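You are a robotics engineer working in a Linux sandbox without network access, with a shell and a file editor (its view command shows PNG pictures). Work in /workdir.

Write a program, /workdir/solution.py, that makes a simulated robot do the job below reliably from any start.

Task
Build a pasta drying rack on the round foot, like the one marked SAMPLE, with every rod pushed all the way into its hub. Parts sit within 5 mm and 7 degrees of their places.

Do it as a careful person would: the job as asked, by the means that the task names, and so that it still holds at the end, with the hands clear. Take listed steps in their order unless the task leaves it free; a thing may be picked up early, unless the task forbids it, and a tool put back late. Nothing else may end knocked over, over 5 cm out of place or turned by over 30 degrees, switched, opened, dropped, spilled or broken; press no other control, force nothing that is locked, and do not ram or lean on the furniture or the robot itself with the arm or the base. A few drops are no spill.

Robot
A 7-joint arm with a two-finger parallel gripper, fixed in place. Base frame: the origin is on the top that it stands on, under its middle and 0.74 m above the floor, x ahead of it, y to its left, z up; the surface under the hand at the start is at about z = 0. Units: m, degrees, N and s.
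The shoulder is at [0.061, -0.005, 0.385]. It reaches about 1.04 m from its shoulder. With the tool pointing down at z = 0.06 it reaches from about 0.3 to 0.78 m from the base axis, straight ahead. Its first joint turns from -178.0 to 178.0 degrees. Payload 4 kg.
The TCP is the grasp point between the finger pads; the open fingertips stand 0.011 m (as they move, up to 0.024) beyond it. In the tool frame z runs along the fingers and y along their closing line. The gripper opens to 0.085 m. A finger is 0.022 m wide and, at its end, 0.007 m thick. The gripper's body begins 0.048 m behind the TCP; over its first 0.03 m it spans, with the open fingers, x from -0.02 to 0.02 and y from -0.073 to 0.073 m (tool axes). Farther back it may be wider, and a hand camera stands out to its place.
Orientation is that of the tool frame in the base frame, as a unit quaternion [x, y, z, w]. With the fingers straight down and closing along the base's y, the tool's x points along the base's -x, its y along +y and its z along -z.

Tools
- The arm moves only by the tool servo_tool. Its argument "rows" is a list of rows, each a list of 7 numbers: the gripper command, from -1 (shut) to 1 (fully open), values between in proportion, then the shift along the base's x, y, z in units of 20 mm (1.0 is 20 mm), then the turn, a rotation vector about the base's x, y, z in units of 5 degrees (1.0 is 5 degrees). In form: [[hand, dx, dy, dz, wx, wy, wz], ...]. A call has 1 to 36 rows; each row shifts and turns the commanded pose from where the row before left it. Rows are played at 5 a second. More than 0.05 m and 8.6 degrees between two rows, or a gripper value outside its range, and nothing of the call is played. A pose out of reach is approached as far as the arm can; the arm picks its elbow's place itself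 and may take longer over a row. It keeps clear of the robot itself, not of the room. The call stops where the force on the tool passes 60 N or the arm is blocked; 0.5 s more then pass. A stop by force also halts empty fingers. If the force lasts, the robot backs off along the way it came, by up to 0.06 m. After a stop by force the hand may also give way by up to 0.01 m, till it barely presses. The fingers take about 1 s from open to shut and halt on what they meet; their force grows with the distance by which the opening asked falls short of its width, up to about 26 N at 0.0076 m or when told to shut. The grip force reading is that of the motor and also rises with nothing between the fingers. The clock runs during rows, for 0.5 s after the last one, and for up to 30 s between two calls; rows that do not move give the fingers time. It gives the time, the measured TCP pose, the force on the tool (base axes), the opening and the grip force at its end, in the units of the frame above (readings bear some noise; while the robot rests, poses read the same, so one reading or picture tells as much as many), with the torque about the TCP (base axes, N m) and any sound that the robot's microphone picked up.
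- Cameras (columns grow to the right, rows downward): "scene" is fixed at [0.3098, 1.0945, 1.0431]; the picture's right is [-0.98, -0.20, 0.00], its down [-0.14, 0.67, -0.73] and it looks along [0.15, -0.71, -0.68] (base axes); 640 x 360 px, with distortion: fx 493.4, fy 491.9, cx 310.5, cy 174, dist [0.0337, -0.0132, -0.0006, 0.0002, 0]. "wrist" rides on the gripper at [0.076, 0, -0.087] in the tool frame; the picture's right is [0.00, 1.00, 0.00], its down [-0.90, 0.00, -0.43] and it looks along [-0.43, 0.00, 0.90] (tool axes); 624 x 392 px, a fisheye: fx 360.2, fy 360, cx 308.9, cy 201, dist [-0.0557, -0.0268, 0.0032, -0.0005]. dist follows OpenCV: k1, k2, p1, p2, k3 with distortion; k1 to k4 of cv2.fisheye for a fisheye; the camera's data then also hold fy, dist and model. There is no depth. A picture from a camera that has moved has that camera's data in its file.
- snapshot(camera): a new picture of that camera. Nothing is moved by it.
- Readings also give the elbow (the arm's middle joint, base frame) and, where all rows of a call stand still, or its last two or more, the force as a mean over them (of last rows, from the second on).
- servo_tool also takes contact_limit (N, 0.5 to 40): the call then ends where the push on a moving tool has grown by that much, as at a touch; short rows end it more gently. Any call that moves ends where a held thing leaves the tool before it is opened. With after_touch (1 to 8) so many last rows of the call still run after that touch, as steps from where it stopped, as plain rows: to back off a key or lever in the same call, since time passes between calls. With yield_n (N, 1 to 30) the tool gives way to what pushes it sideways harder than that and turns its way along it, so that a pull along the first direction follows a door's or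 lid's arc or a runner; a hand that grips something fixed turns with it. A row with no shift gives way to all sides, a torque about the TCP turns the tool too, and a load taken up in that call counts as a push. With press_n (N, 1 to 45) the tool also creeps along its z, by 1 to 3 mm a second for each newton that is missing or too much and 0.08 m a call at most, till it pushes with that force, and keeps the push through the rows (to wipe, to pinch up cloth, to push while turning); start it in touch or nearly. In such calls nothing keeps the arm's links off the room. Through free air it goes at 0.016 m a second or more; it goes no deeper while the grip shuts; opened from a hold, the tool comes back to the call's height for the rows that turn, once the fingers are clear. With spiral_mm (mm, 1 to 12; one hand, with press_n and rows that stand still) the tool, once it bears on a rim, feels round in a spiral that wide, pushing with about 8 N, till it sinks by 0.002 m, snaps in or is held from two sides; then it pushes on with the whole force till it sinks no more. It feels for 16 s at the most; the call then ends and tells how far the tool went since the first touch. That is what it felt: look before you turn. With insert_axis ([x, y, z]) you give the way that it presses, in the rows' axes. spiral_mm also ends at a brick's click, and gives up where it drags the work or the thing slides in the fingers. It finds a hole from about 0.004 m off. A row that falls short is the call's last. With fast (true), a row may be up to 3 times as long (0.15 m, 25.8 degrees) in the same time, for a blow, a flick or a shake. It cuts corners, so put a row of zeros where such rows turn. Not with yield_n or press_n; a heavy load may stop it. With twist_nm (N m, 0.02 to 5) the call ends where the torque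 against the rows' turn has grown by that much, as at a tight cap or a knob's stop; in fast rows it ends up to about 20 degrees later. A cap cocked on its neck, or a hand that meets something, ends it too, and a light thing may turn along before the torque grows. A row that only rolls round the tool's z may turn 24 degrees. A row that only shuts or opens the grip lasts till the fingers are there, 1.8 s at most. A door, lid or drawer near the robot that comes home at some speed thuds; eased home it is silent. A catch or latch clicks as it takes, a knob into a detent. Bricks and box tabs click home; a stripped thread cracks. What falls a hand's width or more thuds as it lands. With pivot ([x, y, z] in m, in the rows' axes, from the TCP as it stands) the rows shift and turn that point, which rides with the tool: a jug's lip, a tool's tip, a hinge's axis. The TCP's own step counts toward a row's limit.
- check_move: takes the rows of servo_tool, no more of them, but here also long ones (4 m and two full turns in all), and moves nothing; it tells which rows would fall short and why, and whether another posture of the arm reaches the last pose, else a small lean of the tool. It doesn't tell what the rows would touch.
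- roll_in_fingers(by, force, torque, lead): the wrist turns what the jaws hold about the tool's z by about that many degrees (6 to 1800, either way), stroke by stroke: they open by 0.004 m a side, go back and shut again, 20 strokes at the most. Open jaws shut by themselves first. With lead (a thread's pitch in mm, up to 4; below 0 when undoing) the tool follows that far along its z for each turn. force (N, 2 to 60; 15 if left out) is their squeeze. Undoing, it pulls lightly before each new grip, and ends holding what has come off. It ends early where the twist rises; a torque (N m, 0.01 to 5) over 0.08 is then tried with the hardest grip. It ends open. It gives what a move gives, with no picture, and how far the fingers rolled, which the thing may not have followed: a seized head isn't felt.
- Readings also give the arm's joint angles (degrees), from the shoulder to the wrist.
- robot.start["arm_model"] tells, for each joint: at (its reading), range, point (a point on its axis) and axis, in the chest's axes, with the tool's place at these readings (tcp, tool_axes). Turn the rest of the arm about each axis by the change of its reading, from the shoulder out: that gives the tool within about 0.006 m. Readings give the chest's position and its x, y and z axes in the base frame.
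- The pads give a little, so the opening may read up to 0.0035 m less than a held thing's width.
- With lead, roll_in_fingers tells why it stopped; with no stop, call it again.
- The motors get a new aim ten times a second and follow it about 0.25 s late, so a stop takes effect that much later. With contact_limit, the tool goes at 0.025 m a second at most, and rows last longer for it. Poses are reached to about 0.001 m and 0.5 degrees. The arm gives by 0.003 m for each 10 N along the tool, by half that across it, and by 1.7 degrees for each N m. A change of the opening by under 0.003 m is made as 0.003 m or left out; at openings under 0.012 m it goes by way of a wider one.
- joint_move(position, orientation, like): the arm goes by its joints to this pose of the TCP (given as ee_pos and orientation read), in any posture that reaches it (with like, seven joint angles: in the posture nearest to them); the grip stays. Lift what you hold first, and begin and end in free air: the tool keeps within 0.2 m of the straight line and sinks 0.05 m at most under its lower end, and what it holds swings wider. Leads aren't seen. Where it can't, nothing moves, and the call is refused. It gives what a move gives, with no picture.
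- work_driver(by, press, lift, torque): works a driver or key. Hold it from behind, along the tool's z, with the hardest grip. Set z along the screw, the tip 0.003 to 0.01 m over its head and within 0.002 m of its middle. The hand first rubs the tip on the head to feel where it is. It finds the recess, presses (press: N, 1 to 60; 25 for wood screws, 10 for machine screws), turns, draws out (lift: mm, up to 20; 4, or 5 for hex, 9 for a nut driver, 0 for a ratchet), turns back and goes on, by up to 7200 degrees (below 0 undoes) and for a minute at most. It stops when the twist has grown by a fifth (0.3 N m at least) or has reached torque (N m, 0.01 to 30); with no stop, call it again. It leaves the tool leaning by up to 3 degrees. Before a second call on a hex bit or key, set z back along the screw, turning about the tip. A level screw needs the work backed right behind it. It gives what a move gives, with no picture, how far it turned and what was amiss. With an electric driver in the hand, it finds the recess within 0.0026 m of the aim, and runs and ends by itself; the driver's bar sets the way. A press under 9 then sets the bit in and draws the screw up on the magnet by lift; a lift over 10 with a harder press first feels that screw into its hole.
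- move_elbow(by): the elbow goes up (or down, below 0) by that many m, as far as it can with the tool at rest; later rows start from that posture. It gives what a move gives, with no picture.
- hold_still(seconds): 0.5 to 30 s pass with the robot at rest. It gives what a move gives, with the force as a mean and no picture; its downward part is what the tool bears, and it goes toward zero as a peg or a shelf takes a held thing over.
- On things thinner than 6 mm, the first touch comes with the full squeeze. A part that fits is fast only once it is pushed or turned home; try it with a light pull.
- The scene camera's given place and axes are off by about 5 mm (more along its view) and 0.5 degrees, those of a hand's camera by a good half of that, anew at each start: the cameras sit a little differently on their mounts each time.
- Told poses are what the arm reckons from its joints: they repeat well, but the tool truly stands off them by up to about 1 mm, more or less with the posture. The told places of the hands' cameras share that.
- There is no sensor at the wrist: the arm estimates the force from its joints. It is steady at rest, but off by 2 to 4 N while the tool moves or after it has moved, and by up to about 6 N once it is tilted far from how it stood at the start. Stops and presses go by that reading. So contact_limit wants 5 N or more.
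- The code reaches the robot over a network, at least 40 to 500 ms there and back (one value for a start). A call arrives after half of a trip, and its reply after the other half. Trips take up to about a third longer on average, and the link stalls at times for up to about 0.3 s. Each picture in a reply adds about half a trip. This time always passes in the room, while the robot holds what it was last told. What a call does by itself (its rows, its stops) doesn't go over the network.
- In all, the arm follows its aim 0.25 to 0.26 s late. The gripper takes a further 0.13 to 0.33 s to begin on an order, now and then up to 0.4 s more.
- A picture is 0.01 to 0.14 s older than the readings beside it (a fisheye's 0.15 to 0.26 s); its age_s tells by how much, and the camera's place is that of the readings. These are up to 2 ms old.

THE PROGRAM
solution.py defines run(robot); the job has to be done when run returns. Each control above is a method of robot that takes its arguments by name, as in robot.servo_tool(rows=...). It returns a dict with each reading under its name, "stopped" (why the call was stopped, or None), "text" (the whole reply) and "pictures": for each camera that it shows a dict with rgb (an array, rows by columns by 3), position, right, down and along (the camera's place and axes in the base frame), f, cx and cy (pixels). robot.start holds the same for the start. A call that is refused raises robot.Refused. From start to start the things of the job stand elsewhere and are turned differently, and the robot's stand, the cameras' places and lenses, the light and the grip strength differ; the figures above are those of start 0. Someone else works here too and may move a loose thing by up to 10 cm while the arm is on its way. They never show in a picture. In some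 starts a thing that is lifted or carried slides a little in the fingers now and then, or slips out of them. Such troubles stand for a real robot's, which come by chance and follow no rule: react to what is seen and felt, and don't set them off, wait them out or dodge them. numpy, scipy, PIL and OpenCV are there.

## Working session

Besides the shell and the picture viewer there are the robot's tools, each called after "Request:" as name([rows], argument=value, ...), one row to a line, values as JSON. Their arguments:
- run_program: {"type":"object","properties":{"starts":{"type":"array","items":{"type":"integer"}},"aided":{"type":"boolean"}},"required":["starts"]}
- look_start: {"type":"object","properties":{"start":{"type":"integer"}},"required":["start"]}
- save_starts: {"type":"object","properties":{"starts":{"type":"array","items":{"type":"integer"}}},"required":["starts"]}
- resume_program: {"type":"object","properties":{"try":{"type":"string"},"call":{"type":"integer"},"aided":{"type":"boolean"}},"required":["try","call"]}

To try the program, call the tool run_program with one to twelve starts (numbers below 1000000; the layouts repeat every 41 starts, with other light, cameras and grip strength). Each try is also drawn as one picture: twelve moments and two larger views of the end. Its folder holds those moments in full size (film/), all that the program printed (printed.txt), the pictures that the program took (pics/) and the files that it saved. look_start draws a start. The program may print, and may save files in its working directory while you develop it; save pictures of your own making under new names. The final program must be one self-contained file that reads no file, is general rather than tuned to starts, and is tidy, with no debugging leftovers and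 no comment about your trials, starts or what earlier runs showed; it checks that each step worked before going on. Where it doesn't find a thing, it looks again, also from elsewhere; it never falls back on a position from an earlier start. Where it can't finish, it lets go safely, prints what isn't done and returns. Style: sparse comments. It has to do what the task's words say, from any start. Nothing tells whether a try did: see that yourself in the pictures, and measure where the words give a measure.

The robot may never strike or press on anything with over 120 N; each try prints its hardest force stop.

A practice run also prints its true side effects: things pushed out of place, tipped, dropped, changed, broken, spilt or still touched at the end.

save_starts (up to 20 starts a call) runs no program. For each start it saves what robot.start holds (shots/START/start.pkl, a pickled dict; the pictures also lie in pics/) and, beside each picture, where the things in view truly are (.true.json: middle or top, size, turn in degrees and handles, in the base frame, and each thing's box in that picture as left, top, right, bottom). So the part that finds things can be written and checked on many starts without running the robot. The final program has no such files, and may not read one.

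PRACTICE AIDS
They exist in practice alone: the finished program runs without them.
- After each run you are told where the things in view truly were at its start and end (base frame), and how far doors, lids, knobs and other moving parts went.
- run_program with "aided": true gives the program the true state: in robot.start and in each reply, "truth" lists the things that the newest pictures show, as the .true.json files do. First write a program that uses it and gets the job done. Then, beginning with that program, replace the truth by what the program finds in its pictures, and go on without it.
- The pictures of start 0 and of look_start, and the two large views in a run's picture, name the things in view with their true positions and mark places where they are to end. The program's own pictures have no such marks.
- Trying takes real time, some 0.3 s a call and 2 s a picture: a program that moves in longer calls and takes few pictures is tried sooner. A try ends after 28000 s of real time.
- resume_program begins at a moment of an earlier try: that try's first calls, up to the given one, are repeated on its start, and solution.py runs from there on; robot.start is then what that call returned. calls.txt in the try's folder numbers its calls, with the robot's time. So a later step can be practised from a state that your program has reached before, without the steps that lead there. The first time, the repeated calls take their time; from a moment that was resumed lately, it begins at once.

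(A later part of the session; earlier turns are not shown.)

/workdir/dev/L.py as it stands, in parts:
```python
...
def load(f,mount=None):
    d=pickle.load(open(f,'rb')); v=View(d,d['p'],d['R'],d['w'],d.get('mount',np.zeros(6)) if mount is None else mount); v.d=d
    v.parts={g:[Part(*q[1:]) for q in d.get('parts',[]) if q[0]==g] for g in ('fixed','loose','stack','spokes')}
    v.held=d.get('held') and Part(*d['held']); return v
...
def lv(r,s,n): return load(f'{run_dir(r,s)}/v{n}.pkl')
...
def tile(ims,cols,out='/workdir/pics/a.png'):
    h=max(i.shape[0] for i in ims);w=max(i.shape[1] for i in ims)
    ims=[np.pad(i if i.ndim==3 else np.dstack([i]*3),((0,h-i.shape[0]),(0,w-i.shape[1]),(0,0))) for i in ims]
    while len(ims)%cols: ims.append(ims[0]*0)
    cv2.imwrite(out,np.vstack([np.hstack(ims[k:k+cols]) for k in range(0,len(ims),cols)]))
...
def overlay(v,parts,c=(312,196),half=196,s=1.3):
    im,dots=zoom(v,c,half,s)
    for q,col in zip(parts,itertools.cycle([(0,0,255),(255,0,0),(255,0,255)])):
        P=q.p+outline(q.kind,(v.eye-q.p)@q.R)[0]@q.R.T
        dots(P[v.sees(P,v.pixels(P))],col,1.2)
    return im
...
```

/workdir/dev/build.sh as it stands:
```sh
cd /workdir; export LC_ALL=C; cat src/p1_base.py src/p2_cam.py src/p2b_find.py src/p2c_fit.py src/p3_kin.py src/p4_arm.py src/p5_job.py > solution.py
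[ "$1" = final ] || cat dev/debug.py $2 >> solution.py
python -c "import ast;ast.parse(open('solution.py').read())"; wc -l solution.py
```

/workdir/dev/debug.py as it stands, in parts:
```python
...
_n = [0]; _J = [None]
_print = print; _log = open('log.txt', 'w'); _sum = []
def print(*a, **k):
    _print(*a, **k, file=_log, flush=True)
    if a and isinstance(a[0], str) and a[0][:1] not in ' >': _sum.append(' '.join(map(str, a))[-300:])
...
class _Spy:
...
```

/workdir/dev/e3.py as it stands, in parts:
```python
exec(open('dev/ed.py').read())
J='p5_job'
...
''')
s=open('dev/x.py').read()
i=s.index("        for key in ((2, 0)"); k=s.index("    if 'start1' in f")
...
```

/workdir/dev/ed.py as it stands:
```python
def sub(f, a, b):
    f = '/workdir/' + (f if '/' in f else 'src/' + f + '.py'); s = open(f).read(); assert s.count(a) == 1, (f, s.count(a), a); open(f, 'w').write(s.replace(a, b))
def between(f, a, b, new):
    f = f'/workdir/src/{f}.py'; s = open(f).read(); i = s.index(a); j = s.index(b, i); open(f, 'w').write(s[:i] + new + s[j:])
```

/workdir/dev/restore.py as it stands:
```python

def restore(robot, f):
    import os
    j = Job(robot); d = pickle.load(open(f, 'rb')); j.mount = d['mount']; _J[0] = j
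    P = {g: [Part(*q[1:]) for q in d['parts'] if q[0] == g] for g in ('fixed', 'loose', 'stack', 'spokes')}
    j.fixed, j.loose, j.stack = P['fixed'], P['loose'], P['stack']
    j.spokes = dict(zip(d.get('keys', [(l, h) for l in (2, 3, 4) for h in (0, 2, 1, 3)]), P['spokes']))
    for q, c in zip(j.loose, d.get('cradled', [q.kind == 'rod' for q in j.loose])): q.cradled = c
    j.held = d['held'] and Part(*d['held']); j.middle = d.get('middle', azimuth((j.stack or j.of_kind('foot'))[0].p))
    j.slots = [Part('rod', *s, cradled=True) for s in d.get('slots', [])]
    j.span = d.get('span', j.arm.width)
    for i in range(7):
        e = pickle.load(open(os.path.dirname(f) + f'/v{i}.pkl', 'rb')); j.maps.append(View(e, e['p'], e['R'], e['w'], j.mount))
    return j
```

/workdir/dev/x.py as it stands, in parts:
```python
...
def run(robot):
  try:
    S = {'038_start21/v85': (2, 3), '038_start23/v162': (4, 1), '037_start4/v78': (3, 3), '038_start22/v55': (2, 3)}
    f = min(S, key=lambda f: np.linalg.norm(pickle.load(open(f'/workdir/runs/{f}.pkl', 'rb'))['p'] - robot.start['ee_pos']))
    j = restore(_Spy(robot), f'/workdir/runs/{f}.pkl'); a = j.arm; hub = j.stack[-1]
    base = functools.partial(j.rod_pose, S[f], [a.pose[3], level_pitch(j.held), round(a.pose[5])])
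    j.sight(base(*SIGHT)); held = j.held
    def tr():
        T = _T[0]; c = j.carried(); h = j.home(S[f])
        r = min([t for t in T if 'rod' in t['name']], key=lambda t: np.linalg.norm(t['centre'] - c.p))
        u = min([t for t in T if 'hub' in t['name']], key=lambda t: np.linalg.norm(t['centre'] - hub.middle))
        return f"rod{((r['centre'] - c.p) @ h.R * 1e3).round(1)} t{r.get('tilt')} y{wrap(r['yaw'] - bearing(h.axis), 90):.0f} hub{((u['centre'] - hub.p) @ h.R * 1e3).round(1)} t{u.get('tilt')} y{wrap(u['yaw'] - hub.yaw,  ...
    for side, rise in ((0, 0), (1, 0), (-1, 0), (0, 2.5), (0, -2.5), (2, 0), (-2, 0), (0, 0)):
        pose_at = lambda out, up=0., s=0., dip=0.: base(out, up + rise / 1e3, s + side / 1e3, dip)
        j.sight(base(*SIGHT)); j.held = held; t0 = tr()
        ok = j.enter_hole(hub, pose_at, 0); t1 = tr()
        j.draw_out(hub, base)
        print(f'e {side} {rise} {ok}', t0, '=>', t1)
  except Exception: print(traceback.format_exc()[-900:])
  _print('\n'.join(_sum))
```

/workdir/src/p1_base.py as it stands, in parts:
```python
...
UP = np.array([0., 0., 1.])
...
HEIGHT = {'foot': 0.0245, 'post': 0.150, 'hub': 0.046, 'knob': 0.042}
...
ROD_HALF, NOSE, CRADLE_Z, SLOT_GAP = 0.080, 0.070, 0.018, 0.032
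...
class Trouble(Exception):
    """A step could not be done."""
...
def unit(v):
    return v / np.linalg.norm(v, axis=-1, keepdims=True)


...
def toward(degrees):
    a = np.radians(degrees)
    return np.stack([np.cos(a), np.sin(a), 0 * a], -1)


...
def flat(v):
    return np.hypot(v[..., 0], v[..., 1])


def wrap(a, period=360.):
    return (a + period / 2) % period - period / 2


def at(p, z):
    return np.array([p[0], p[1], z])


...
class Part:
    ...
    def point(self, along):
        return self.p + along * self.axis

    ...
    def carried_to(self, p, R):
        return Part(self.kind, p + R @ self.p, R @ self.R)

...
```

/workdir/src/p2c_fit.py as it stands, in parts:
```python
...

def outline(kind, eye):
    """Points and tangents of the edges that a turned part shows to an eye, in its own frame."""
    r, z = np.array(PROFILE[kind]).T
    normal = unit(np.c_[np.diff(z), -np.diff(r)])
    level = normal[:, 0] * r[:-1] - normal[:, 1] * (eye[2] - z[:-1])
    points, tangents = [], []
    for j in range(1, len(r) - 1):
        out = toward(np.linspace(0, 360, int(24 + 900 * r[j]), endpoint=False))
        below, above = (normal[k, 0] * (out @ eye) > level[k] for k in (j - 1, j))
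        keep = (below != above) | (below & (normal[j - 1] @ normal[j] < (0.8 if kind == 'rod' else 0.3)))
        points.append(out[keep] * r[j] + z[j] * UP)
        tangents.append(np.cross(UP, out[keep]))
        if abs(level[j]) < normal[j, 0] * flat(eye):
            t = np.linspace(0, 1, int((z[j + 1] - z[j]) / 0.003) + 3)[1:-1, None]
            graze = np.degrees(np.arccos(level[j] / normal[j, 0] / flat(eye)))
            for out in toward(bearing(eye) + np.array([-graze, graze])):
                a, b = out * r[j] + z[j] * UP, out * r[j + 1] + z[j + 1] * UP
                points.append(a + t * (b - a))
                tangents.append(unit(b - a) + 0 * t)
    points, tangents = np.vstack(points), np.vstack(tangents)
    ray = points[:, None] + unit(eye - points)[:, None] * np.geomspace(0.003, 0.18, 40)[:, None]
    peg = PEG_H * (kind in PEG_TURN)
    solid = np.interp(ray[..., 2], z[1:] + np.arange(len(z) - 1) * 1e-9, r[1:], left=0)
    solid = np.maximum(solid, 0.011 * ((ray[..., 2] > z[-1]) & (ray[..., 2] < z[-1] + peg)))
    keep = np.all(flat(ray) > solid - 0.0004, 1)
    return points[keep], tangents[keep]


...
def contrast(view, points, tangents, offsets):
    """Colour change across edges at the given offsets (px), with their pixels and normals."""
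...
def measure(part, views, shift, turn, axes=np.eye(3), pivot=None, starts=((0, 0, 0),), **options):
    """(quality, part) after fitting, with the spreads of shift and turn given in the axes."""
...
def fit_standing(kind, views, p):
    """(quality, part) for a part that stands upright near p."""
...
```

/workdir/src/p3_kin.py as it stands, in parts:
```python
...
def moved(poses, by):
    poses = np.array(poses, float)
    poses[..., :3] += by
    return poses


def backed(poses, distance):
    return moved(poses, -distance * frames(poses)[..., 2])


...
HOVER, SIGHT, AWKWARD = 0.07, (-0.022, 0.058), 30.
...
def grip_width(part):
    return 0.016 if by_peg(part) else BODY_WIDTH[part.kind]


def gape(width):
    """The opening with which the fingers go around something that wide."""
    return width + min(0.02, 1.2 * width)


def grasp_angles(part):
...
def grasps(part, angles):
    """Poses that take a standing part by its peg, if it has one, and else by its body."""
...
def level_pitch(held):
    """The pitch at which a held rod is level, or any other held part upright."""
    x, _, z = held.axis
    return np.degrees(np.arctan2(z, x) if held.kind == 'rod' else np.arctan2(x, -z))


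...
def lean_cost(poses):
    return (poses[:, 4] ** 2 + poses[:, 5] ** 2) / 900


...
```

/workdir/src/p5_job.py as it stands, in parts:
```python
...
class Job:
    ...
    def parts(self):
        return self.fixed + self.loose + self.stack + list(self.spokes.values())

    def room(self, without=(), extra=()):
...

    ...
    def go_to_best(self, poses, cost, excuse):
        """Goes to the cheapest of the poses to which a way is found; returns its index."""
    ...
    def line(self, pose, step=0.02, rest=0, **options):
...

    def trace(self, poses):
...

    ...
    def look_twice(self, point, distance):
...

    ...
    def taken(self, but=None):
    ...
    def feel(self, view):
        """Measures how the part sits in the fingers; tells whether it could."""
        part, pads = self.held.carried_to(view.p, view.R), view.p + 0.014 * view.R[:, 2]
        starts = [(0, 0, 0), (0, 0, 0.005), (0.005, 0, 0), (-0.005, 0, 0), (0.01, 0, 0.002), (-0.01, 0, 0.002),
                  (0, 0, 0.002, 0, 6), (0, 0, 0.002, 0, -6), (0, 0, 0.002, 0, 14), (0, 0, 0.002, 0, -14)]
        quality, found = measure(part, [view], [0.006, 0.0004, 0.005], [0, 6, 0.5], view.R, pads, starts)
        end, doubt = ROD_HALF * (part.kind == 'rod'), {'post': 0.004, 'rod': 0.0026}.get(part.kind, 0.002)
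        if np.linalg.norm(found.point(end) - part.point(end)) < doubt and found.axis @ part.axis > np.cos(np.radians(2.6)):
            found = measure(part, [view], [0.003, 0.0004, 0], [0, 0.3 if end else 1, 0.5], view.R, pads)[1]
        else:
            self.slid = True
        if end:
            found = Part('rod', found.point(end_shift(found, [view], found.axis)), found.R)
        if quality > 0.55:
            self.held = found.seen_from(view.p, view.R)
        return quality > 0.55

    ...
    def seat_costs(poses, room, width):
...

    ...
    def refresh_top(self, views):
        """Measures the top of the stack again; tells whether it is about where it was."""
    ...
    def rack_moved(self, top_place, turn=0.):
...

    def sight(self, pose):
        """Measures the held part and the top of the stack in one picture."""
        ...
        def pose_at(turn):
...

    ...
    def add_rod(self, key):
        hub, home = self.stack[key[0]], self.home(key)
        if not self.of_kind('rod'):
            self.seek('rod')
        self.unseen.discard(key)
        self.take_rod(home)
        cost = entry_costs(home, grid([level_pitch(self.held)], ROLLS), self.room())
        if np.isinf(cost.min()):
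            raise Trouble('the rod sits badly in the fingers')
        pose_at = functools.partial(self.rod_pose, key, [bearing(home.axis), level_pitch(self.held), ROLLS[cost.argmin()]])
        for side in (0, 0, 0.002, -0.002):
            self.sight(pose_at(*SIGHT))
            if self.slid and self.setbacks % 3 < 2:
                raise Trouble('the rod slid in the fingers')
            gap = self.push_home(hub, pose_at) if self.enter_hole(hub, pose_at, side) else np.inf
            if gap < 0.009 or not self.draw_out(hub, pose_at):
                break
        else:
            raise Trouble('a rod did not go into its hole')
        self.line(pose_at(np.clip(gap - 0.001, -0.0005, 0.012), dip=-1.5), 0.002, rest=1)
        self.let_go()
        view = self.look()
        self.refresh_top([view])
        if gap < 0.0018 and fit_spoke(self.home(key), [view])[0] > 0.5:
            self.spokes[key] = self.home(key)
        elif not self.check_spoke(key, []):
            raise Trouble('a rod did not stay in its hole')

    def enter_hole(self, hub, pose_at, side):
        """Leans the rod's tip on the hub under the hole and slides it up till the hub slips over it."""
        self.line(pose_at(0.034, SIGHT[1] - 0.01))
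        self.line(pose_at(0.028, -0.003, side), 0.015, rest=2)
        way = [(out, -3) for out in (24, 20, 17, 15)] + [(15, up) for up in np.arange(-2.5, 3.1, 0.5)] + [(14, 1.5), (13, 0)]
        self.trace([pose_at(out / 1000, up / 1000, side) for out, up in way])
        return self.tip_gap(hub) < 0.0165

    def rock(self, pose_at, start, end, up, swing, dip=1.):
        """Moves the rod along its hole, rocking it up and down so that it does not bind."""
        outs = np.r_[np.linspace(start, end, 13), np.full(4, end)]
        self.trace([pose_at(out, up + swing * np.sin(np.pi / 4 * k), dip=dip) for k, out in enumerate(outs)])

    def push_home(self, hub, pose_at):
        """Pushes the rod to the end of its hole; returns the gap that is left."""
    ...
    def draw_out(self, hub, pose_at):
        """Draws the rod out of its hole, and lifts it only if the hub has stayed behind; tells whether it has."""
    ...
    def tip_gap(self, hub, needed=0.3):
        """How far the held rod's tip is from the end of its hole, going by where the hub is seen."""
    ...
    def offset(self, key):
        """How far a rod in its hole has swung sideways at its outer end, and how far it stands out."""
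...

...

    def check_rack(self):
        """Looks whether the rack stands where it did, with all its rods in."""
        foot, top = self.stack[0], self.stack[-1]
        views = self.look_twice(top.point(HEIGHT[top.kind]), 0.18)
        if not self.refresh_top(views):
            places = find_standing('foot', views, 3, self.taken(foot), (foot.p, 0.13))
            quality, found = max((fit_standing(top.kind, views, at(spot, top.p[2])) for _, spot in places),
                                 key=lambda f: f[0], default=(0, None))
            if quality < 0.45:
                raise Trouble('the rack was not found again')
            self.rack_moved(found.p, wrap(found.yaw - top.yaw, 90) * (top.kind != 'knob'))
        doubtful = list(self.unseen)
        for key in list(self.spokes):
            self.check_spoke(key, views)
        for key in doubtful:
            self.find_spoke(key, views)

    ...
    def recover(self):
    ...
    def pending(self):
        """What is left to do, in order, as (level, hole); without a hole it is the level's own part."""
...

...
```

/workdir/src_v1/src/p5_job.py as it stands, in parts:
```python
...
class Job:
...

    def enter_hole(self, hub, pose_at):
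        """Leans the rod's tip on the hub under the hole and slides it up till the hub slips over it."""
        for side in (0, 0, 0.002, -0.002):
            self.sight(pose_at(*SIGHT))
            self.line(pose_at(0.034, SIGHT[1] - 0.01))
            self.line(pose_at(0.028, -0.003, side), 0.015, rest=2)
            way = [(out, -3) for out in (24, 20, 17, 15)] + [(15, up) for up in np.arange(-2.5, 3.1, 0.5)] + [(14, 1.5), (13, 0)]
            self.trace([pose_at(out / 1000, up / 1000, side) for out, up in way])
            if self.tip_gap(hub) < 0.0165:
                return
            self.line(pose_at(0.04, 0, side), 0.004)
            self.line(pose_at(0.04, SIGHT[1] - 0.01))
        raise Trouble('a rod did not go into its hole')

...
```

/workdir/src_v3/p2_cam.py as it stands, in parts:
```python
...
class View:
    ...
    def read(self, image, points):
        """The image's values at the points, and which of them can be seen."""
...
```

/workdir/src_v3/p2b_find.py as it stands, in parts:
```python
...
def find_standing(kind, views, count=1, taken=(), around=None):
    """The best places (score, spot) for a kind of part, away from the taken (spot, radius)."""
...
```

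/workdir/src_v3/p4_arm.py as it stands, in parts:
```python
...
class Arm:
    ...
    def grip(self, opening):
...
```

```bash
cd /workdir && cat > /tmp/t.py <<'EOF'
exec(open('dev/L.py').read())
ims=[]
for n in (161,162,163,164,188,189):
    v=lv(38,23,n); c=v.held.carried_to(v.p,v.R)
    ims.append(overlay(v,[c],(310,130),125,2.4)[:,150:450].copy())
tile(ims,6)
EOF
python /tmp/t.py
```

```text
(no output)
```

View /workdir/pics/a.png

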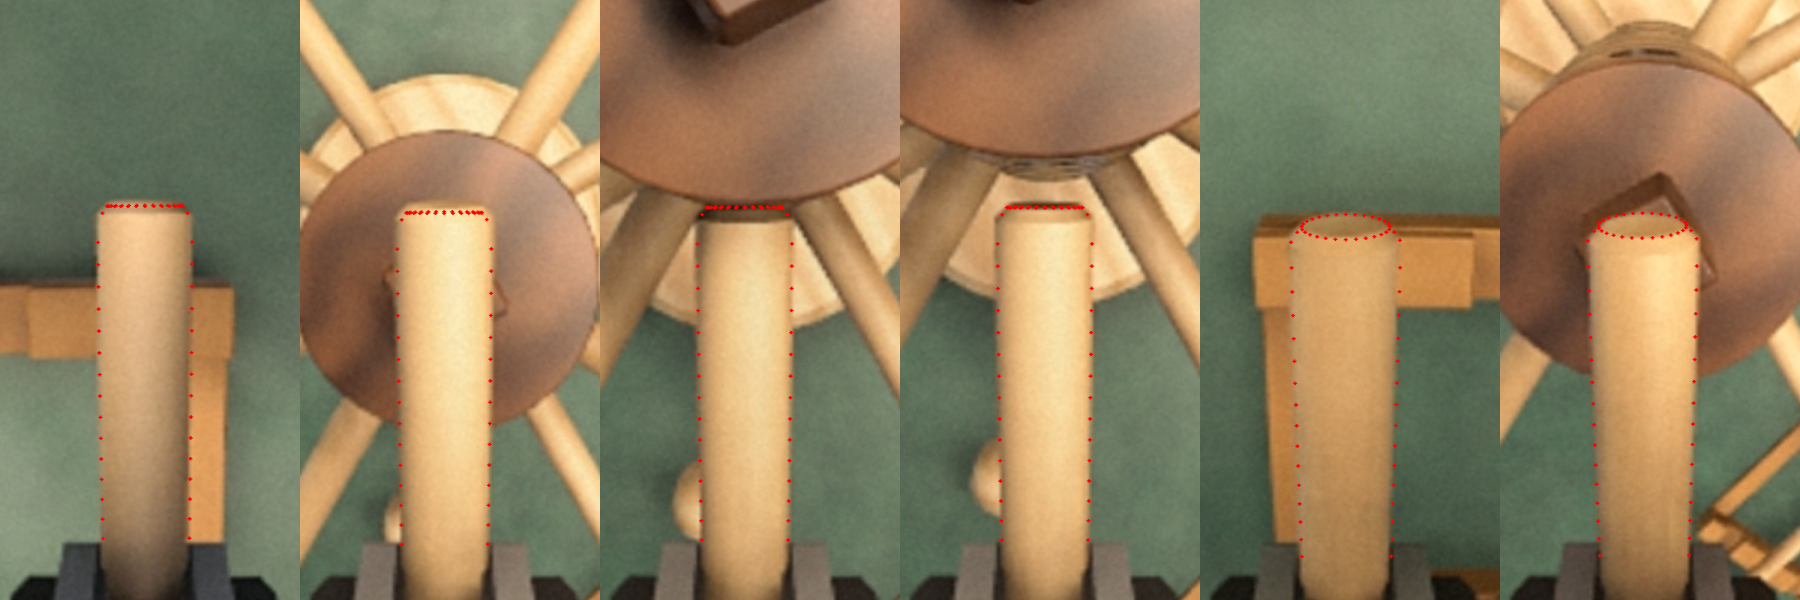

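```bash
cd /workdir && cat > dev/wid.py <<'EOF'
exec(open('dev/L.py').read())
import re
def widths(v,rod,zs):
    P=rod.point(zs[:,None]); side=unit(np.cross(rod.axis,v.eye-P))
    off=np.arange(-4,4.01,0.1); out=[]; con=[]
    for k in (-1,1):
        e,uv,n=contrast(v,P+k*0.006*side,np.tile(rod.axis,(len(P),1)),off)
        out.append(uv+n*off[e.argmax(1)][:,None]); con.append(e.max(1)); out.append(uv)
    ratio=np.linalg.norm(out[0]-out[2],axis=1)/np.linalg.norm(out[1]-out[3],axis=1)
    return (1-1/ratio)*np.linalg.norm(v.eye-P,axis=1)*1e3, np.minimum(*con)
def groups(runs):
  for d in sorted(sum([glob.glob(f'runs/{r:03d}_start*') for r in runs],[])):
    n=len(glob.glob(d+'/v*.pkl')); cur=None
    for i in range(n):
        h=pickle.load(open(f'{d}/v{i}.pkl','rb'))['held']
        if h and h[0]=='rod':
            if cur is None: cur=[]
            cur.append(i)
        elif cur: yield d,cur; cur=None
if __name__=='__main__':
  R=[]
  for d,g in groups([37,38]):
    vs=[load(f'{d}/v{i}.pkl') for i in g[:3]]; h=vs[0].held; row=[]
    for v in vs:
        w,c=widths(v,h.carried_to(v.p,v.R),np.linspace(0.036,0.076,41)); ok=c>6
        row.append([np.median(w[s][ok[s]]) if ok[s].sum()>3 else np.nan for s in (slice(0,13),slice(13,27),slice(27,41))])
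    R.append((d[5:],g[0],len(g),level_pitch(h),row))
  pickle.dump(R,open('/tmp/wid.pkl','wb'))
EOF
python dev/wid.py; python - <<'EOF'
import pickle,numpy as np
np.set_printoptions(precision=1,suppress=True,linewidth=200)
R=pickle.load(open('/tmp/wid.pkl','rb'))
for d in sorted({r[0] for r in R}):
    A=np.array([np.ravel(r[4][:2]) for r in R if r[0]==d and len(r[4])>1]); m=np.nanmedian(A,0)
    print(d,len(A),m,1.5*np.nanmedian(np.abs(A-m),0))
    for r in R:
        if r[0]==d and len(r[4])>1 and np.nanmax(np.abs(np.ravel(r[4][:2])-m)[3:])>1.6: print('    ',r[1],r[2],round(r[3]),np.ravel(r[4]))
EOF
```

```text
037_start11 16 [-0.3  0.3 -1.5  0.4  0.5  0.8] [1.4 0.7 3.4 1.9 1.  1.3]
     43 7 0 [ 0.9  0.3 -4.7  3.6  0.1  0.5  0.   0.1  1.2]
     52 4 8 [-1.3 -1.2 -0.9 -2.   1.1 -0.  -3.   0.6 -1.5]
     58 4 8 [ 0.   1.4 -2.1 -6.1 -3.8 -5.5 -6.4 -7.8 -5.8]
     65 4 15 [-9.2 -3.1 -0.6 -8.2 -7.1 -9.8 -8.2 -0.2  1.5]
     73 7 0 [ 2.3 -7.  -6.9  0.6  0.5  3.2 -0.6  1.1  2. ]
     109 4 7 [-0.3  0.3 -3.7 -2.  -0.  -0.  -5.7 -6.8  0.3]
     115 4 7 [-0.7 -0.8  5.2 -0.3  3.5  1.7 -0.7  0.9  2.1]
     144 4 0 [ -1.3  -0.3   0.8   0.6   1.4  -8.9   0.    1.4 -10.4]
     157 5 0 [ 0.6  0.9 -3.9  2.3  1.2  2.7  1.8  2.2  2.3]
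     164 4 7 [-0.7  0.3  0.3 -4.1 -0.2  1.2 -4.8 -2.7  1.2]
     170 4 0 [ 0.6  0.6 -5.6  0.6  0.8  2.7  0.9  0.1 -0.4]
037_start12 12 [ 1.2  0.9 -1.4  0.5  0.7  0.7] [0.4 0.3 1.6 1.2 0.6 0.5]
     36 4 0 [ 1.9  0.9  1.1 -2.3  0.  -0.3 -1.3  0.   0.1]
     116 4 0 [ 0.9  1.7 -3.4 -0.3  1.4  3.  -0.  -0.4 -1.1]
037_start15 12 [ 0.   0.5 -1.5 -0.5  0.6  0.8] [1.  0.3 2.9 1.  0.6 0.7]
     52 7 0 [ 0.  -0.7 -1.2 -0.6 -1.1  0.  -2.1 -1.  -0.5]
     99 4 0 [ 0.6  0.4 -5.6  1.9  1.   0.8  1.1  0.3 -1.3]
037_start4 12 [ 0.   0.6 -5.6 -0.9 -0.7  0.2] [0.9 0.4 2.  1.2 1.7 1.3]
     43 4 0 [ 0.   0.6 -6.7 -1.2 -7.8 -1.1 -0.9  0.1  1.3]
     49 4 0 [  0.    0.7  -1.8 -11.3  -8.3   0.3 -10.9  -8.9   0.6]
     93 4 8 [-2.8 -2.  -5.6 -0.3 -7.8 -2.9  0.  -0.1  0.3]
     99 4 7 [ 1.3 -0.2 -5.7 -5.1 -4.  -1.  -6.4 -6.9 -0.7]
     105 4 7 [ 1.  -0.2 -7.2  1.3  0.8 -0.7  1.3  0.8 -0.9]
037_start7 12 [ 0.  -0.  -1.5  0.   0.6  0.9] [0.7 0.8 1.3 0.9 0.7 0.6]
037_start8 13 [1.  0.5 0.  0.6 1.4 1.3] [1.  1.8 2.  0.9 1.6 1.1]
     45 8 7 [ 1.7  0.3 -1.   0.3 -0.5  1.5 -6.8 -3.4  1.3]
     67 4 8 [ 1.6  0.   7.   0.3 -0.3  2.2  0.9 -0.5  1.8]
     81 4 7 [ 1.  -0.8 -5.1  1.6 -0.3  2.3  1.6 -0.3 -0. ]
     89 4 8 [  1.   -8.9  -0.9  -1.9   2.4   1.4 -12.3  -4.9   2. ]
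038_start16 13 [1.3 1.8 0.4 1.  1.9 2. ] [1.  0.6 1.7 0.6 0.9 0.6]
     31 4 0 [ 3.7  2.  -0.7 -4.9  0.1  1.4 -2.1 -1.9 -1.1]
     51 7 7 [ 1.3  2.1 -0.9 -4.3  1.9  0.9 -3.7  1.4 -3.6]
     64 4 0 [ 2.2  1.7  1.6 -2.8  0.4  2.4 -2.8 -3.3 -1.1]
     86 4 0 [ 1.3  1.2  0.4  0.6 -0.9  2.1  2.4  1.4 -2.9]
038_start17 12 [ 2.   1.3 -0.1  1.7  0.9  1.8] [0.5 0.7 1.5 1.1 0.3 0.4]
     38 4 7 [ 1.8  1.2 -2.6 -1.   0.9  1.9  0.3  0.3 -0.1]
     85 4 0 [ 2.5  1.6  0.7 -2.9  0.7  2.5 -1.3 -0.1  0.2]
038_start19 13 [ 0.4 -0.  -3.4 -0.9 -0.3  0.3] [1.  1.2 2.  1.8 0.9 0.9]
     54 4 0 [  0.6   0.8  -4.2 -11.4  -5.    0.9  -9.6  -9.   -9. ]
     111 4 15 [  1.4  -6.   -2.1 -14.2  -0.4  -0.3 -15.5  -1.   -1.4]
     125 4 15 [ 0.4  5.  -2.8  1.4 -0.7 -3.   1.4 -0.7 -2.8]
     132 4 8 [-1.3 -0.8 -1.8  1.   0.9  0.3  0.6  0.3 -1. ]
038_start21 14 [-0.3  0.5 -1.9 -0.6  0.5  0.9] [1.1 0.7 3.7 0.8 0.6 0.9]
     59 4 0 [-1.5  0.5 -2.2  0.   0.5 -0.7  0.   0.4 -0.7]
     118 4 -8 [ 0.9  1.3  0.3 -4.3 -1.5  0.8 -5.9 -1.1 -0.9]
     134 7 0 [ 0.   2.6 -2.3  1.2  2.7  2.5  2.1  1.9  2.9]
     153 4 0 [ 0.   1.  -4.4 -2.3 -0.4  2.  -2.3 -0.3  1.8]
038_start22 13 [0.3 0.8 0.1 0.8 1.3 1.3] [1.3 0.5 0.8 0.9 0.6 0.5]
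038_start23 17 [-0.3 -0.5 -1.8 -1.  -1.2 -0.3] [0.5 1.2 2.5 2.3 2.3 1.5]
     50 4 7 [  1.3  -0.6  -3.2 -11.3  -6.2  -6.7 -11.6  -1.6  -1.5]
     56 4 8 [  0.7  -0.2  -0.6  -8.8  -6.2  -3.1 -10.2  -5.8  -4. ]
     63 4 0 [ -4.7  -1.9 -10.9  -9.4  -7.1  -1.7  -9.8  -6.6  -1.8]
     70 4 -7 [ 0.   0.1 -0.9  0.3 -3.4 -0.6  0.8  0.5  nan]
     92 4 7 [ 0.7 -0.3 -1.8 -7.  -6.3 -3.2 -7.7 -4.9 -3.4]
     99 4 8 [-0.7 -1.3 -7.8 -5.8 -3.7 -0.3 -5.7 -7.5  1.8]
     107 7 8 [-0.3  1.4  2.3 -0.3  2.3  1.5  0.6 -0.9  2. ]
     120 4 7 [-0.6 -1.4 -5.6  0.6 -1.2  1.2  0.3 -0.9  2.3]
     154 4 8 [-3.1 -2.7 -3.2 -5.1 -3.9 -4.8 -4.4 -3.8 -3.8]
     161 13 7 [ 0.  -0.5 -0.1 -3.2 -1.2  3.4  1.   0.2  5.2]
```

```bash
cd /workdir && cat > /tmp/e.py <<'EOF'
exec(open('dev/ed.py').read())
between('p5_job',"        for side in (0, 0, 0.002, -0.002):","        self.line(pose_at(np.clip(gap",'''        self.sight(pose_at(*SIGHT))
        if self.slid:
            raise Trouble('the rod slid in the fingers')
        gap = self.push_home(hub, pose_at) if self.enter_hole(hub, pose_at) else np.inf
        if gap > 0.009 and self.draw_out(hub, pose_at):
            raise Trouble('a rod did not go into its hole')
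''')
between('p5_job',"    def enter_hole(","    def rock(",'''    def enter_hole(self, hub, pose_at):
        """Leans the rod's tip on the hole's lower rim and slides it up till the hub slips over it."""
        side = (0, 0, 0.001, -0.001)[self.setbacks % 4]
        self.line(pose_at(0.034, SIGHT[1] - 0.01))
        self.line(pose_at(0.028, -0.001, side), 0.015, rest=2)
        for approach, top in (((24, 20, 17), 3.5), ((), 6)):
            way = [(out, -1) for out in approach] + [(15, up) for up in np.arange(-1, top + 0.1, 0.5)] + [(14, top / 2), (13, 0)]
            self.trace([pose_at(out / 1000, up / 1000, side) for out, up in way])
            if self.tip_gap(hub) < 0.0165:
                return True
        return False

''')
sub('p5_job',"""        end, doubt = ROD_HALF * (part.kind == 'rod'), {'post': 0.004, 'rod': 0.0026}.get(part.kind, 0.002)
        if np.linalg.norm(found.point(end) - part.point(end)) < doubt and found.axis @ part.axis > np.cos(np.radians(2.6)):
""","""        end = ROD_HALF * (part.kind == 'rod')
        mm, degrees = {'post': (4, 2.6), 'rod': (3 + self.setbacks,) * 2}.get(part.kind, (2, 2.6))
        if np.linalg.norm(found.point(end) - part.point(end)) < mm / 1000 and found.axis @ part.axis > np.cos(np.radians(degrees)):
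""")
s=open('dev/x.py').read()
s=s.replace("((0, 0), (1, 0), (-1, 0), (0, 2.5), (0, -2.5), (2, 0), (-2, 0), (0, 0))","((0, 0), (1, 0), (-1, 0), (0, 1.5), (0, -1.5), (2, 0), (-2, 0), (0, 0), (0, 3), (0, -3))")
s=s.replace("ok = j.enter_hole(hub, pose_at, 0); t1 = tr()","n0 = _n[0]; ok = j.enter_hole(hub, pose_at), _n[0] - n0; t1 = tr()").replace("j.draw_out(hub, base)","j.draw_out(hub, pose_at)").replace("t0, '=>', t1)","t0[t0.index('hub'):], '=>', t1[t1.index('hub'):])")
open('dev/x.py','w').write(s)
EOF
python /tmp/e.py; bash dev/build.sh dbg dev/x.py
```

```text
1928 solution.py
```

Request:
resume_program(try="038_start21", call=277, aided=true)

```text
start 21: the program ran to its end; ended at 780 s after 116 calls; force stops 0; side effects: dryer rod2 is still touched; picture: runs/043_start21/film.png
truly, at the start (base frame, m): round rack foot middle [0.458, 0.135, 0.02], turned 20.0 degrees; rack post middle [0.556, -0.076, 0.083], turned 9.0 degrees; rack hub middle [0.569, 0.294, 0.031], turned -22.0 degrees; drying rod middle [0.777, -0.043, 0.018], turned 150.0 degrees; drying rod middle [0.751, -0.028, 0.018], turned 150.0 degrees; drying rod middle [0.723, -0.012, 0.018], turned 150.0 degrees; drying rod middle [0.695, 0.004, 0.018], turned 150.0 degrees; rack hub middle [0.284, 0.541, 0.031], turned 79.0 degrees; drying rod middle [0.667, 0.02, 0.018], turned 150.0 degrees; drying rod middle [0.639, 0.036, 0.018], turned 150.0 degrees; drying rod middle [0.235, 0.356, 0.018], turned 122.0 degrees; drying rod middle [0.218, 0.383, 0.018], turned 122.0 degrees; rack hub middle [0.51, 0.38, 0.031], turned 27.0 degrees; drying rod middle [0.201, 0.41, 0.018], turned 122.0 degrees; drying rod middle [0.184, 0.437, 0.018], turned 122.0 degrees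; drying rod middle [0.167, 0.464, 0.018], turned 122.0 degrees
truly, at the end (base frame, m): round rack foot middle [0.516, 0.163, 0.02], turned 19.0 degrees; rack post middle [0.516, 0.163, 0.107], turned -71.0 degrees; rack hub middle [0.516, 0.163, 0.205], turned -161.0 degrees; drying rod middle [0.778, -0.044, 0.018], turned 150.0 degrees; drying rod middle [0.752, -0.029, 0.018], turned 150.0 degrees; drying rod middle [0.395, 0.121, 0.248], turned 109.0 degrees; drying rod middle [0.6, 0.191, 0.2], turned -70.0 degrees; rack hub middle [0.284, 0.541, 0.031], turned 79.0 degrees; drying rod middle [0.49, 0.247, 0.2], turned 17.0 degrees; drying rod middle [0.542, 0.079, 0.2], turned -163.0 degrees; drying rod middle [0.235, 0.356, 0.018], turned 122.0 degrees; drying rod middle [0.218, 0.383, 0.018], turned 122.0 degrees; rack hub middle [0.51, 0.38, 0.031], turned 27.0 degrees; drying rod middle [0.201, 0.41, 0.018], turned 122.0 degrees; drying rod middle [0.184, 0.437, 0.018], turned 122.0 degrees; drying rod middle [0.167, 0.464, 0.018], turned 122.0 degrees
e 0 0 (True, 1) hub[-0.5 30.5 -0.9] t0 y0.1 => hub[-0.5 30.5 -0.9] t0 y0.1
e 1 0 (True, 1) hub[-0.6 30.5 -0.1] t0 y0.1 => hub[ 0.6 30.5 -0.8] t0 y-0.9
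e -1 0 (True, 1) hub[-0.4 30.5 -1.2] t0 y0.1 => hub[-0.7 30.5 -0.3] t0 y0.1
e 0 1.5 (True, 1) hub[-0.5 30.5 -0.3] t0 y0.1 => hub[-0.5 30.5 -0.3] t2 y0.1
e 0 -1.5 (True, 2) hub[-0.1 30.5 -0.3] t0 y0.1 => hub[-0.1 30.5 -0.3] t0 y0.1
e 2 0 (True, 1) hub[-0.2 30.5 -0.4] t0 y0.1 => hub[ 1.  30.5 -1. ] t0 y-0.9
e -2 0 (True, 1) hub[-0.6 30.5 -0.2] t0 y-0.9 => hub[-2.5 30.5  2.4] t1 y0.1
e 0 0 (True, 1) hub[-0.2 30.5 -0.3] t0 y0.1 => hub[-0.2 30.5 -0.3] t1 y0.1
e 0 3 (False, 2) hub[ 0.2 30.5 -1. ] t0 y0.1 => hub[-1.2 30.5  6. ] t2 y0.1
e 0 -3 (True, 1) hub[-0.2 30.5  0.1] t0 y0.1 => hub[-0.5 30.5  1. ] t0 y0.1
```

Request:
resume_program(try="037_start4", call=315, aided=true)

```text
start 4: the program ran to its end; ended at 709 s after 118 calls; force stops 0; side effects: dryer rod3 is still touched; picture: runs/044_start4/film.png
truly, at the start (base frame, m): round rack foot middle [0.488, 0.166, 0.02], turned -51.0 degrees; rack post middle [0.523, -0.032, 0.083], turned -163.0 degrees; rack hub middle [0.608, 0.277, 0.031], turned -141.0 degrees; drying rod middle [0.689, -0.213, 0.018], turned 131.0 degrees; drying rod middle [0.669, -0.19, 0.018], turned 131.0 degrees; drying rod middle [0.648, -0.166, 0.018], turned 131.0 degrees; drying rod middle [0.627, -0.142, 0.018], turned 131.0 degrees; rack hub middle [0.207, 0.417, 0.031], turned 49.0 degrees; drying rod middle [0.606, -0.118, 0.018], turned 131.0 degrees; drying rod middle [0.585, -0.094, 0.018], turned 131.0 degrees; drying rod middle [0.423, 0.345, 0.018], turned 122.0 degrees; drying rod middle [0.406, 0.372, 0.018], turned 122.0 degrees; rack hub middle [0.285, 0.139, 0.031], turned -19.0 degrees; drying rod middle [0.389, 0.399, 0.018], turned 122.0 degrees; drying rod middle [0.372, 0.427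, 0.018], turned 122.0 degrees; drying rod middle [0.356, 0.454, 0.018], turned 122.0 degrees
truly, at the end (base frame, m): round rack foot middle [0.487, 0.166, 0.02], turned -51.0 degrees; rack post middle [0.483, 0.168, 0.108], turned -141.0 degrees; rack hub middle [0.478, 0.169, 0.205], turned -141.0 degrees; drying rod middle [0.69, -0.214, 0.018], turned 131.0 degrees; drying rod middle [0.67, -0.191, 0.018], turned 131.0 degrees; drying rod middle [0.649, -0.167, 0.018], turned 131.0 degrees; drying rod middle [0.602, 0.122, 0.294], turned -110.0 degrees; rack hub middle [0.207, 0.417, 0.031], turned 49.0 degrees; drying rod middle [0.441, 0.089, 0.246], turned 157.0 degrees; drying rod middle [0.532, 0.099, 0.205], turned -143.0 degrees; drying rod middle [0.547, 0.225, 0.203], turned -51.0 degrees; drying rod middle [0.407, 0.116, 0.198], turned 125.0 degrees; rack hub middle [0.475, 0.17, 0.251], turned -21.0 degrees; drying rod middle [0.424, 0.24, 0.196], turned 36.0 degrees; drying rod middle [0.51, 0.252, 0.247], turned -24.0 degrees; drying rod middle [0.394, 0.203, 0.241], turned 67.0 degrees
e 0 0 (True, 1) hub[-0.5 30.5 -0.7] t0 y-0.3 => hub[-0.5 30.5 -0.7] t0 y-0.3
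e 1 0 (True, 1) hub[ 0.4 30.5 -0.8] t0 y-0.3 => hub[ 0.4 30.5 -0.8] t0 y-1.3
e -1 0 (True, 1) hub[ 0.3 30.5 -0.4] t0 y-0.3 => hub[-1.  30.5 -1. ] t0 y0.7
e 0 1.5 (True, 1) hub[ 0.3 30.5 -1. ] t0 y-0.3 => hub[-0.2 31.5  0.3] t2 y-0.3
e 0 -1.5 (True, 2) hub[ 0.2 30.5 -1. ] t0 y-0.3 => hub[-0.3 30.5  0.3] t0 y-0.3
e 2 0 (True, 1) hub[ 0.3 30.5 -0.7] t0 y-0.3 => hub[ 0.3 30.5 -0.7] t1 y-1.3
e -2 0 (True, 1) hub[-0.  30.5 -0.9] t0 y-0.3 => hub[-1.2 30.5  1.6] t1 y0.7
e 0 0 (True, 1) hub[ 0.5 30.5 -0.8] t0 y-0.3 => hub[-0.4 30.5 -0.4] t1 y-0.3
e 0 3 (False, 2) hub[ 0.2 30.5 -0.8] t0 y-0.3 => hub[ 0.4 30.5  5.5] t2 y-0.3
e 0 -3 (False, 2) hub[-0.3 30.5 -0.9] t1 y-0.3 => hub[ 0.6 30.5  7.3] t3 y-0.3
```

```bash
cd /workdir && cat > /tmp/t.py <<'EOF'
exec(open('dev/L.py').read())
import re
for d in sorted(glob.glob('runs/03[78]_start*')):
  L=open(d+'/log.txt').read().split('\n'); out=[]
  for i,l in enumerate(L):
    if l.startswith('> check_rack'):
        m=[re.match(r'\s+m \[v(\d+),v(\d+)\]',x) for x in L[i:i+12]]; m=[x for x in m if x]
        if not m: continue
        vs=[load(f'{d}/v{m[0].group(k)}.pkl') for k in (1,2)]; S=vs[0].parts['stack']
        starts = [(0, 0, 0), (0.006, 0, 0), (-0.006, 0, 0), (0, 0.006, 0), (0, -0.006, 0)]
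        (q,f),(q2,t)=[measure(p,vs,[0.004,0.004,0],[0,0,0],starts=starts) for p in (S[0],S[-1])]
        out.append(f'{len(S)}:{q:.1f},{flat(f.p-t.p)*1e3:.1f}')
  print(d[5:],' '.join(out))
EOF
python /tmp/t.py; tail -3 runs/044_start4/calls.txt | cut -c1-150; ls runs/044_start4/v*.pkl | wc -l
```

```text
037_start11 3:0.8,1.0 3:0.8,1.3 4:0.7,0.8 4:0.8,1.0 5:0.7,0.4 5:0.8,0.8 5:0.6,1.4 5:0.7,1.3 6:0.7,0.7 6:0.7,0.9
037_start12 6:0.6,1.1 6:0.5,0.6
037_start15 6:0.6,1.3 6:0.6,1.1
037_start4 5:0.6,0.9 5:0.6,1.1 5:0.6,1.1 5:0.6,0.9 5:0.6,0.6 5:0.6,0.8 5:0.5,1.0
037_start7 2:1.0,0.6 6:0.7,2.1 6:0.7,2.2 6:0.7,2.1 6:0.7,2.3
037_start8 5:0.7,1.0 6:0.7,1.7 6:0.7,1.6 6:0.7,1.5
038_start16 5:0.6,0.4 6:0.6,1.1 6:0.7,1.0
038_start17 1:1.0,0.0 6:0.5,1.0 6:0.5,0.9 6:0.9,2.5 6:0.8,3.6 6:0.9,6.3 6:0.8,0.6 6:0.9,2.1 6:0.9,2.8
038_start19 4:0.7,0.5 5:0.7,1.2 6:0.7,1.2 6:0.7,1.3
038_start20 
038_start21 3:0.7,0.7 5:0.7,0.8 6:0.7,0.9 6:0.7,1.0
038_start22 4:0.7,0.3 5:0.7,0.7 6:0.7,0.9 6:0.6,0.8 6:0.7,0.8
038_start23 2:0.8,0.3 2:1.0,0.3 3:0.8,0.3 3:0.8,0.3 4:0.7,0.5 5:0.7,1.3 5:0.7,10.9 5:0.7,1.1 6:0.7,1.1 6:0.7,1.3
038_start24 
431 706.5 s snapshot
432 707.8 s servo_tool
433 709.0 s servo_tool
34
```

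```bash
cd /workdir && cat > /tmp/e.py <<'EOF'
exec(open('dev/ed.py').read())
between('p5_job',"    def check_rack(","        doubtful =",'''    def find_rack(self):
        """Measures where the top of the rack is; returns the views."""
        foot, top = self.stack[0], self.stack[-1]
        views = self.look_twice(top.point(HEIGHT[top.kind]), 0.18)
        if not self.refresh_top(views):
            places = find_standing('foot', views, 3, self.taken(foot), (foot.p, 0.13)) + [(0, top.p)]
            quality, found = max((fit_standing(top.kind, views, at(spot, top.p[2])) for _, spot in places), key=lambda f: f[0])
            if quality < 0.45:
                raise Trouble('the rack was not found again')
            self.rack_moved(found.p, wrap(found.yaw - top.yaw, 90) * (top.kind != 'knob'))
        return views

    def right_stack(self, foot):
        """Takes a stack that has stuck at a lean by its top, and brings that back over the foot."""
        top, width = self.stack[-1], grip_width(self.stack[-1])
        poses, self.arm.opening = grasps(top, grasp_angles(top)), gape(width)
        cost = self.seat_costs(poses, self.room([top]), width) + lean_cost(poses)
        pose = poses[self.go_to_best(backed(poses, HOVER), cost, 'the top of the rack is out of reach')]
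        self.line(moved(pose, 0.002 * UP), 0.008, rest=1)
        self.arm.grip(0)
        self.line(moved(pose, at(foot.p - top.p, -0.001)), 0.001, rest=1)
        self.arm.grip(gape(width))
        self.line(backed(self.arm.pose, HOVER), 0.012)
        self.rack_moved(at(foot.p, top.p[2]))

    def check_rack(self):
        """Looks whether the rack stands straight, with all its rods in."""
        views = self.find_rack()
        quality, foot = measure(self.stack[0], views, [0.008, 0.008, 0], [0, 0, 0], starts=NEARBY)
        if quality > 0.45 and flat(foot.p - self.stack[-1].p) > 0.004:
            self.right_stack(foot)
            views = self.find_rack()
''')
sub('p5_job',"""        starts = [(0, 0, 0), (0.006, 0, 0), (-0.006, 0, 0), (0, 0.006, 0), (0, -0.006, 0)]
        quality, found = measure(top, views, [0.004, 0.004, 0], [0, 0, 0], starts=starts)""","""        quality, found = measure(top, views, [0.005, 0.005, 0], [0, 0, 0], starts=NEARBY)""")
sub('p2c_fit',"""def outline(kind, eye):""","""NEARBY = np.vstack([np.zeros(3), 0.006 * toward(np.arange(0, 360, 90)), 0.012 * toward(np.arange(0, 360, 45))])


def outline(kind, eye):""")
EOF
python /tmp/e.py; cat > dev/x.py <<'EOF'
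exec(open('/workdir/dev/restore.py').read())
def run(robot):
  try:
    j = restore(_Spy(robot), '/workdir/runs/044_start4/v33.pkl'); j.setbacks = 1
    j.recover(); print('S', j.stack[0].p, j.stack[-1].p, {k: np.round(j.offset(k), 4) for k in j.spokes}, j.pending()[:2])
  except Exception: print(traceback.format_exc()[-900:])
  _print('\n'.join(_sum))
EOF
bash dev/build.sh dbg dev/x.py
```

```text
1937 solution.py
```

Request:
resume_program(try="044_start4", call=433)

```text
start 4: the program ran to its end; ended at 709 s after 0 calls; force stops 0; side effects: dryer rod3 is still touched; picture: runs/045_start4/film.png
truly, at the start (base frame, m): round rack foot middle [0.488, 0.166, 0.02], turned -51.0 degrees; rack post middle [0.523, -0.032, 0.083], turned -163.0 degrees; rack hub middle [0.608, 0.277, 0.031], turned -141.0 degrees; drying rod middle [0.689, -0.213, 0.018], turned 131.0 degrees; drying rod middle [0.669, -0.19, 0.018], turned 131.0 degrees; drying rod middle [0.648, -0.166, 0.018], turned 131.0 degrees; drying rod middle [0.627, -0.142, 0.018], turned 131.0 degrees; rack hub middle [0.207, 0.417, 0.031], turned 49.0 degrees; drying rod middle [0.606, -0.118, 0.018], turned 131.0 degrees; drying rod middle [0.585, -0.094, 0.018], turned 131.0 degrees; drying rod middle [0.423, 0.345, 0.018], turned 122.0 degrees; drying rod middle [0.406, 0.372, 0.018], turned 122.0 degrees; rack hub middle [0.285, 0.139, 0.031], turned -19.0 degrees; drying rod middle [0.389, 0.399, 0.018], turned 122.0 degrees; drying rod middle [0.372, 0.427, 0.018], turned 122.0 degrees; drying rod middle [0.356, 0.454, 0.018], turned 122.0 degrees
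truly, at the end (base frame, m): round rack foot middle [0.487, 0.166, 0.02], turned -51.0 degrees; rack post middle [0.483, 0.168, 0.108], turned -141.0 degrees; rack hub middle [0.478, 0.169, 0.205], turned -141.0 degrees; drying rod middle [0.69, -0.214, 0.018], turned 131.0 degrees; drying rod middle [0.67, -0.191, 0.018], turned 131.0 degrees; drying rod middle [0.649, -0.167, 0.018], turned 131.0 degrees; drying rod middle [0.602, 0.122, 0.294], turned -110.0 degrees; rack hub middle [0.207, 0.417, 0.031], turned 49.0 degrees; drying rod middle [0.441, 0.089, 0.246], turned 157.0 degrees; drying rod middle [0.532, 0.099, 0.205], turned -143.0 degrees; drying rod middle [0.547, 0.225, 0.203], turned -51.0 degrees; drying rod middle [0.407, 0.116, 0.198], turned 125.0 degrees; rack hub middle [0.475, 0.17, 0.251], turned -21.0 degrees; drying rod middle [0.424, 0.24, 0.196], turned 36.0 degrees; drying rod middle [0.51, 0.252, 0.247], turned -24.0 degrees; drying rod middle [0.394, 0.203, 0.241], turned 67.0 degrees
  j = restore(_Spy(robot), '/workdir/runs/044_start4/v33.pkl'); j.setbacks = 1
  File "<string>", line 4, in restore
  File "solution.py", line 976, in __init__
    eye, axes = lens_frame(robot.start['pictures']['wrist'])
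                           ~~~~~~~~~~~~~~~~~~~~~~~^^^^^^^^^
KeyError: 'wrist'
```

```bash
cd /workdir && sed -i "s/^    j = Job(robot); d =/    robot.start['pictures'].update(robot.snapshot(camera='wrist')['pictures']); j = Job(robot); d =/" dev/restore.py; bash dev/build.sh dbg dev/x.py
```

```text
1937 solution.py
```

Request:
resume_program(try="044_start4", call=433)

```text
start 4: the program ran to its end; ended at 758 s after 26 calls; force stops 0; side effects: none; picture: runs/046_start4/film.png
truly, at the start (base frame, m): round rack foot middle [0.488, 0.166, 0.02], turned -51.0 degrees; rack post middle [0.523, -0.032, 0.083], turned -163.0 degrees; rack hub middle [0.608, 0.277, 0.031], turned -141.0 degrees; drying rod middle [0.689, -0.213, 0.018], turned 131.0 degrees; drying rod middle [0.669, -0.19, 0.018], turned 131.0 degrees; drying rod middle [0.648, -0.166, 0.018], turned 131.0 degrees; drying rod middle [0.627, -0.142, 0.018], turned 131.0 degrees; rack hub middle [0.207, 0.417, 0.031], turned 49.0 degrees; drying rod middle [0.606, -0.118, 0.018], turned 131.0 degrees; drying rod middle [0.585, -0.094, 0.018], turned 131.0 degrees; drying rod middle [0.423, 0.345, 0.018], turned 122.0 degrees; drying rod middle [0.406, 0.372, 0.018], turned 122.0 degrees; rack hub middle [0.285, 0.139, 0.031], turned -19.0 degrees; drying rod middle [0.389, 0.399, 0.018], turned 122.0 degrees; drying rod middle [0.372, 0.427, 0.018], turned 122.0 degrees; drying rod middle [0.356, 0.454, 0.018], turned 122.0 degrees
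truly, at the end (base frame, m): round rack foot middle [0.487, 0.166, 0.02], turned -51.0 degrees; rack post middle [0.488, 0.166, 0.107], turned -141.0 degrees; rack hub middle [0.488, 0.166, 0.205], turned -141.0 degrees; drying rod middle [0.69, -0.214, 0.018], turned 131.0 degrees; drying rod middle [0.67, -0.191, 0.018], turned 131.0 degrees; drying rod middle [0.649, -0.167, 0.018], turned 131.0 degrees; drying rod middle [0.585, -0.094, 0.018], turned 131.0 degrees; rack hub middle [0.207, 0.417, 0.031], turned 49.0 degrees; drying rod middle [0.453, 0.085, 0.246], turned 157.0 degrees; drying rod middle [0.541, 0.096, 0.2], turned -143.0 degrees; drying rod middle [0.556, 0.222, 0.2], turned -51.0 degrees; drying rod middle [0.417, 0.113, 0.2], turned 126.0 degrees; rack hub middle [0.488, 0.166, 0.251], turned -21.0 degrees; drying rod middle [0.434, 0.237, 0.2], turned 36.0 degrees; drying rod middle [0.521, 0.248, 0.246], turned -23.0 degrees; drying rod middle [0.406, 0.199, 0.246], turned 67.0 degrees
79 -0.    ] [0.4872 0.1669 0.2205] {(2, 0): array([-0.0008, -0.0004]), (2, 2): array([ 0.0061, -0.0003]), (2, 1): array([ 0.0042, -0.0006]), (2, 3): array([ 0.0047, -0.0002]), (3, 0): array([ 0.0021, -0.0002]), (3, 2): array([ 0.0062, -0.0003]), (3, 1): array([ 0.0031, -0.0002])} [(3, 3), (4, None)]
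```

```bash
cd /workdir && bash dev/build.sh
```

```text
1930 solution.py
```

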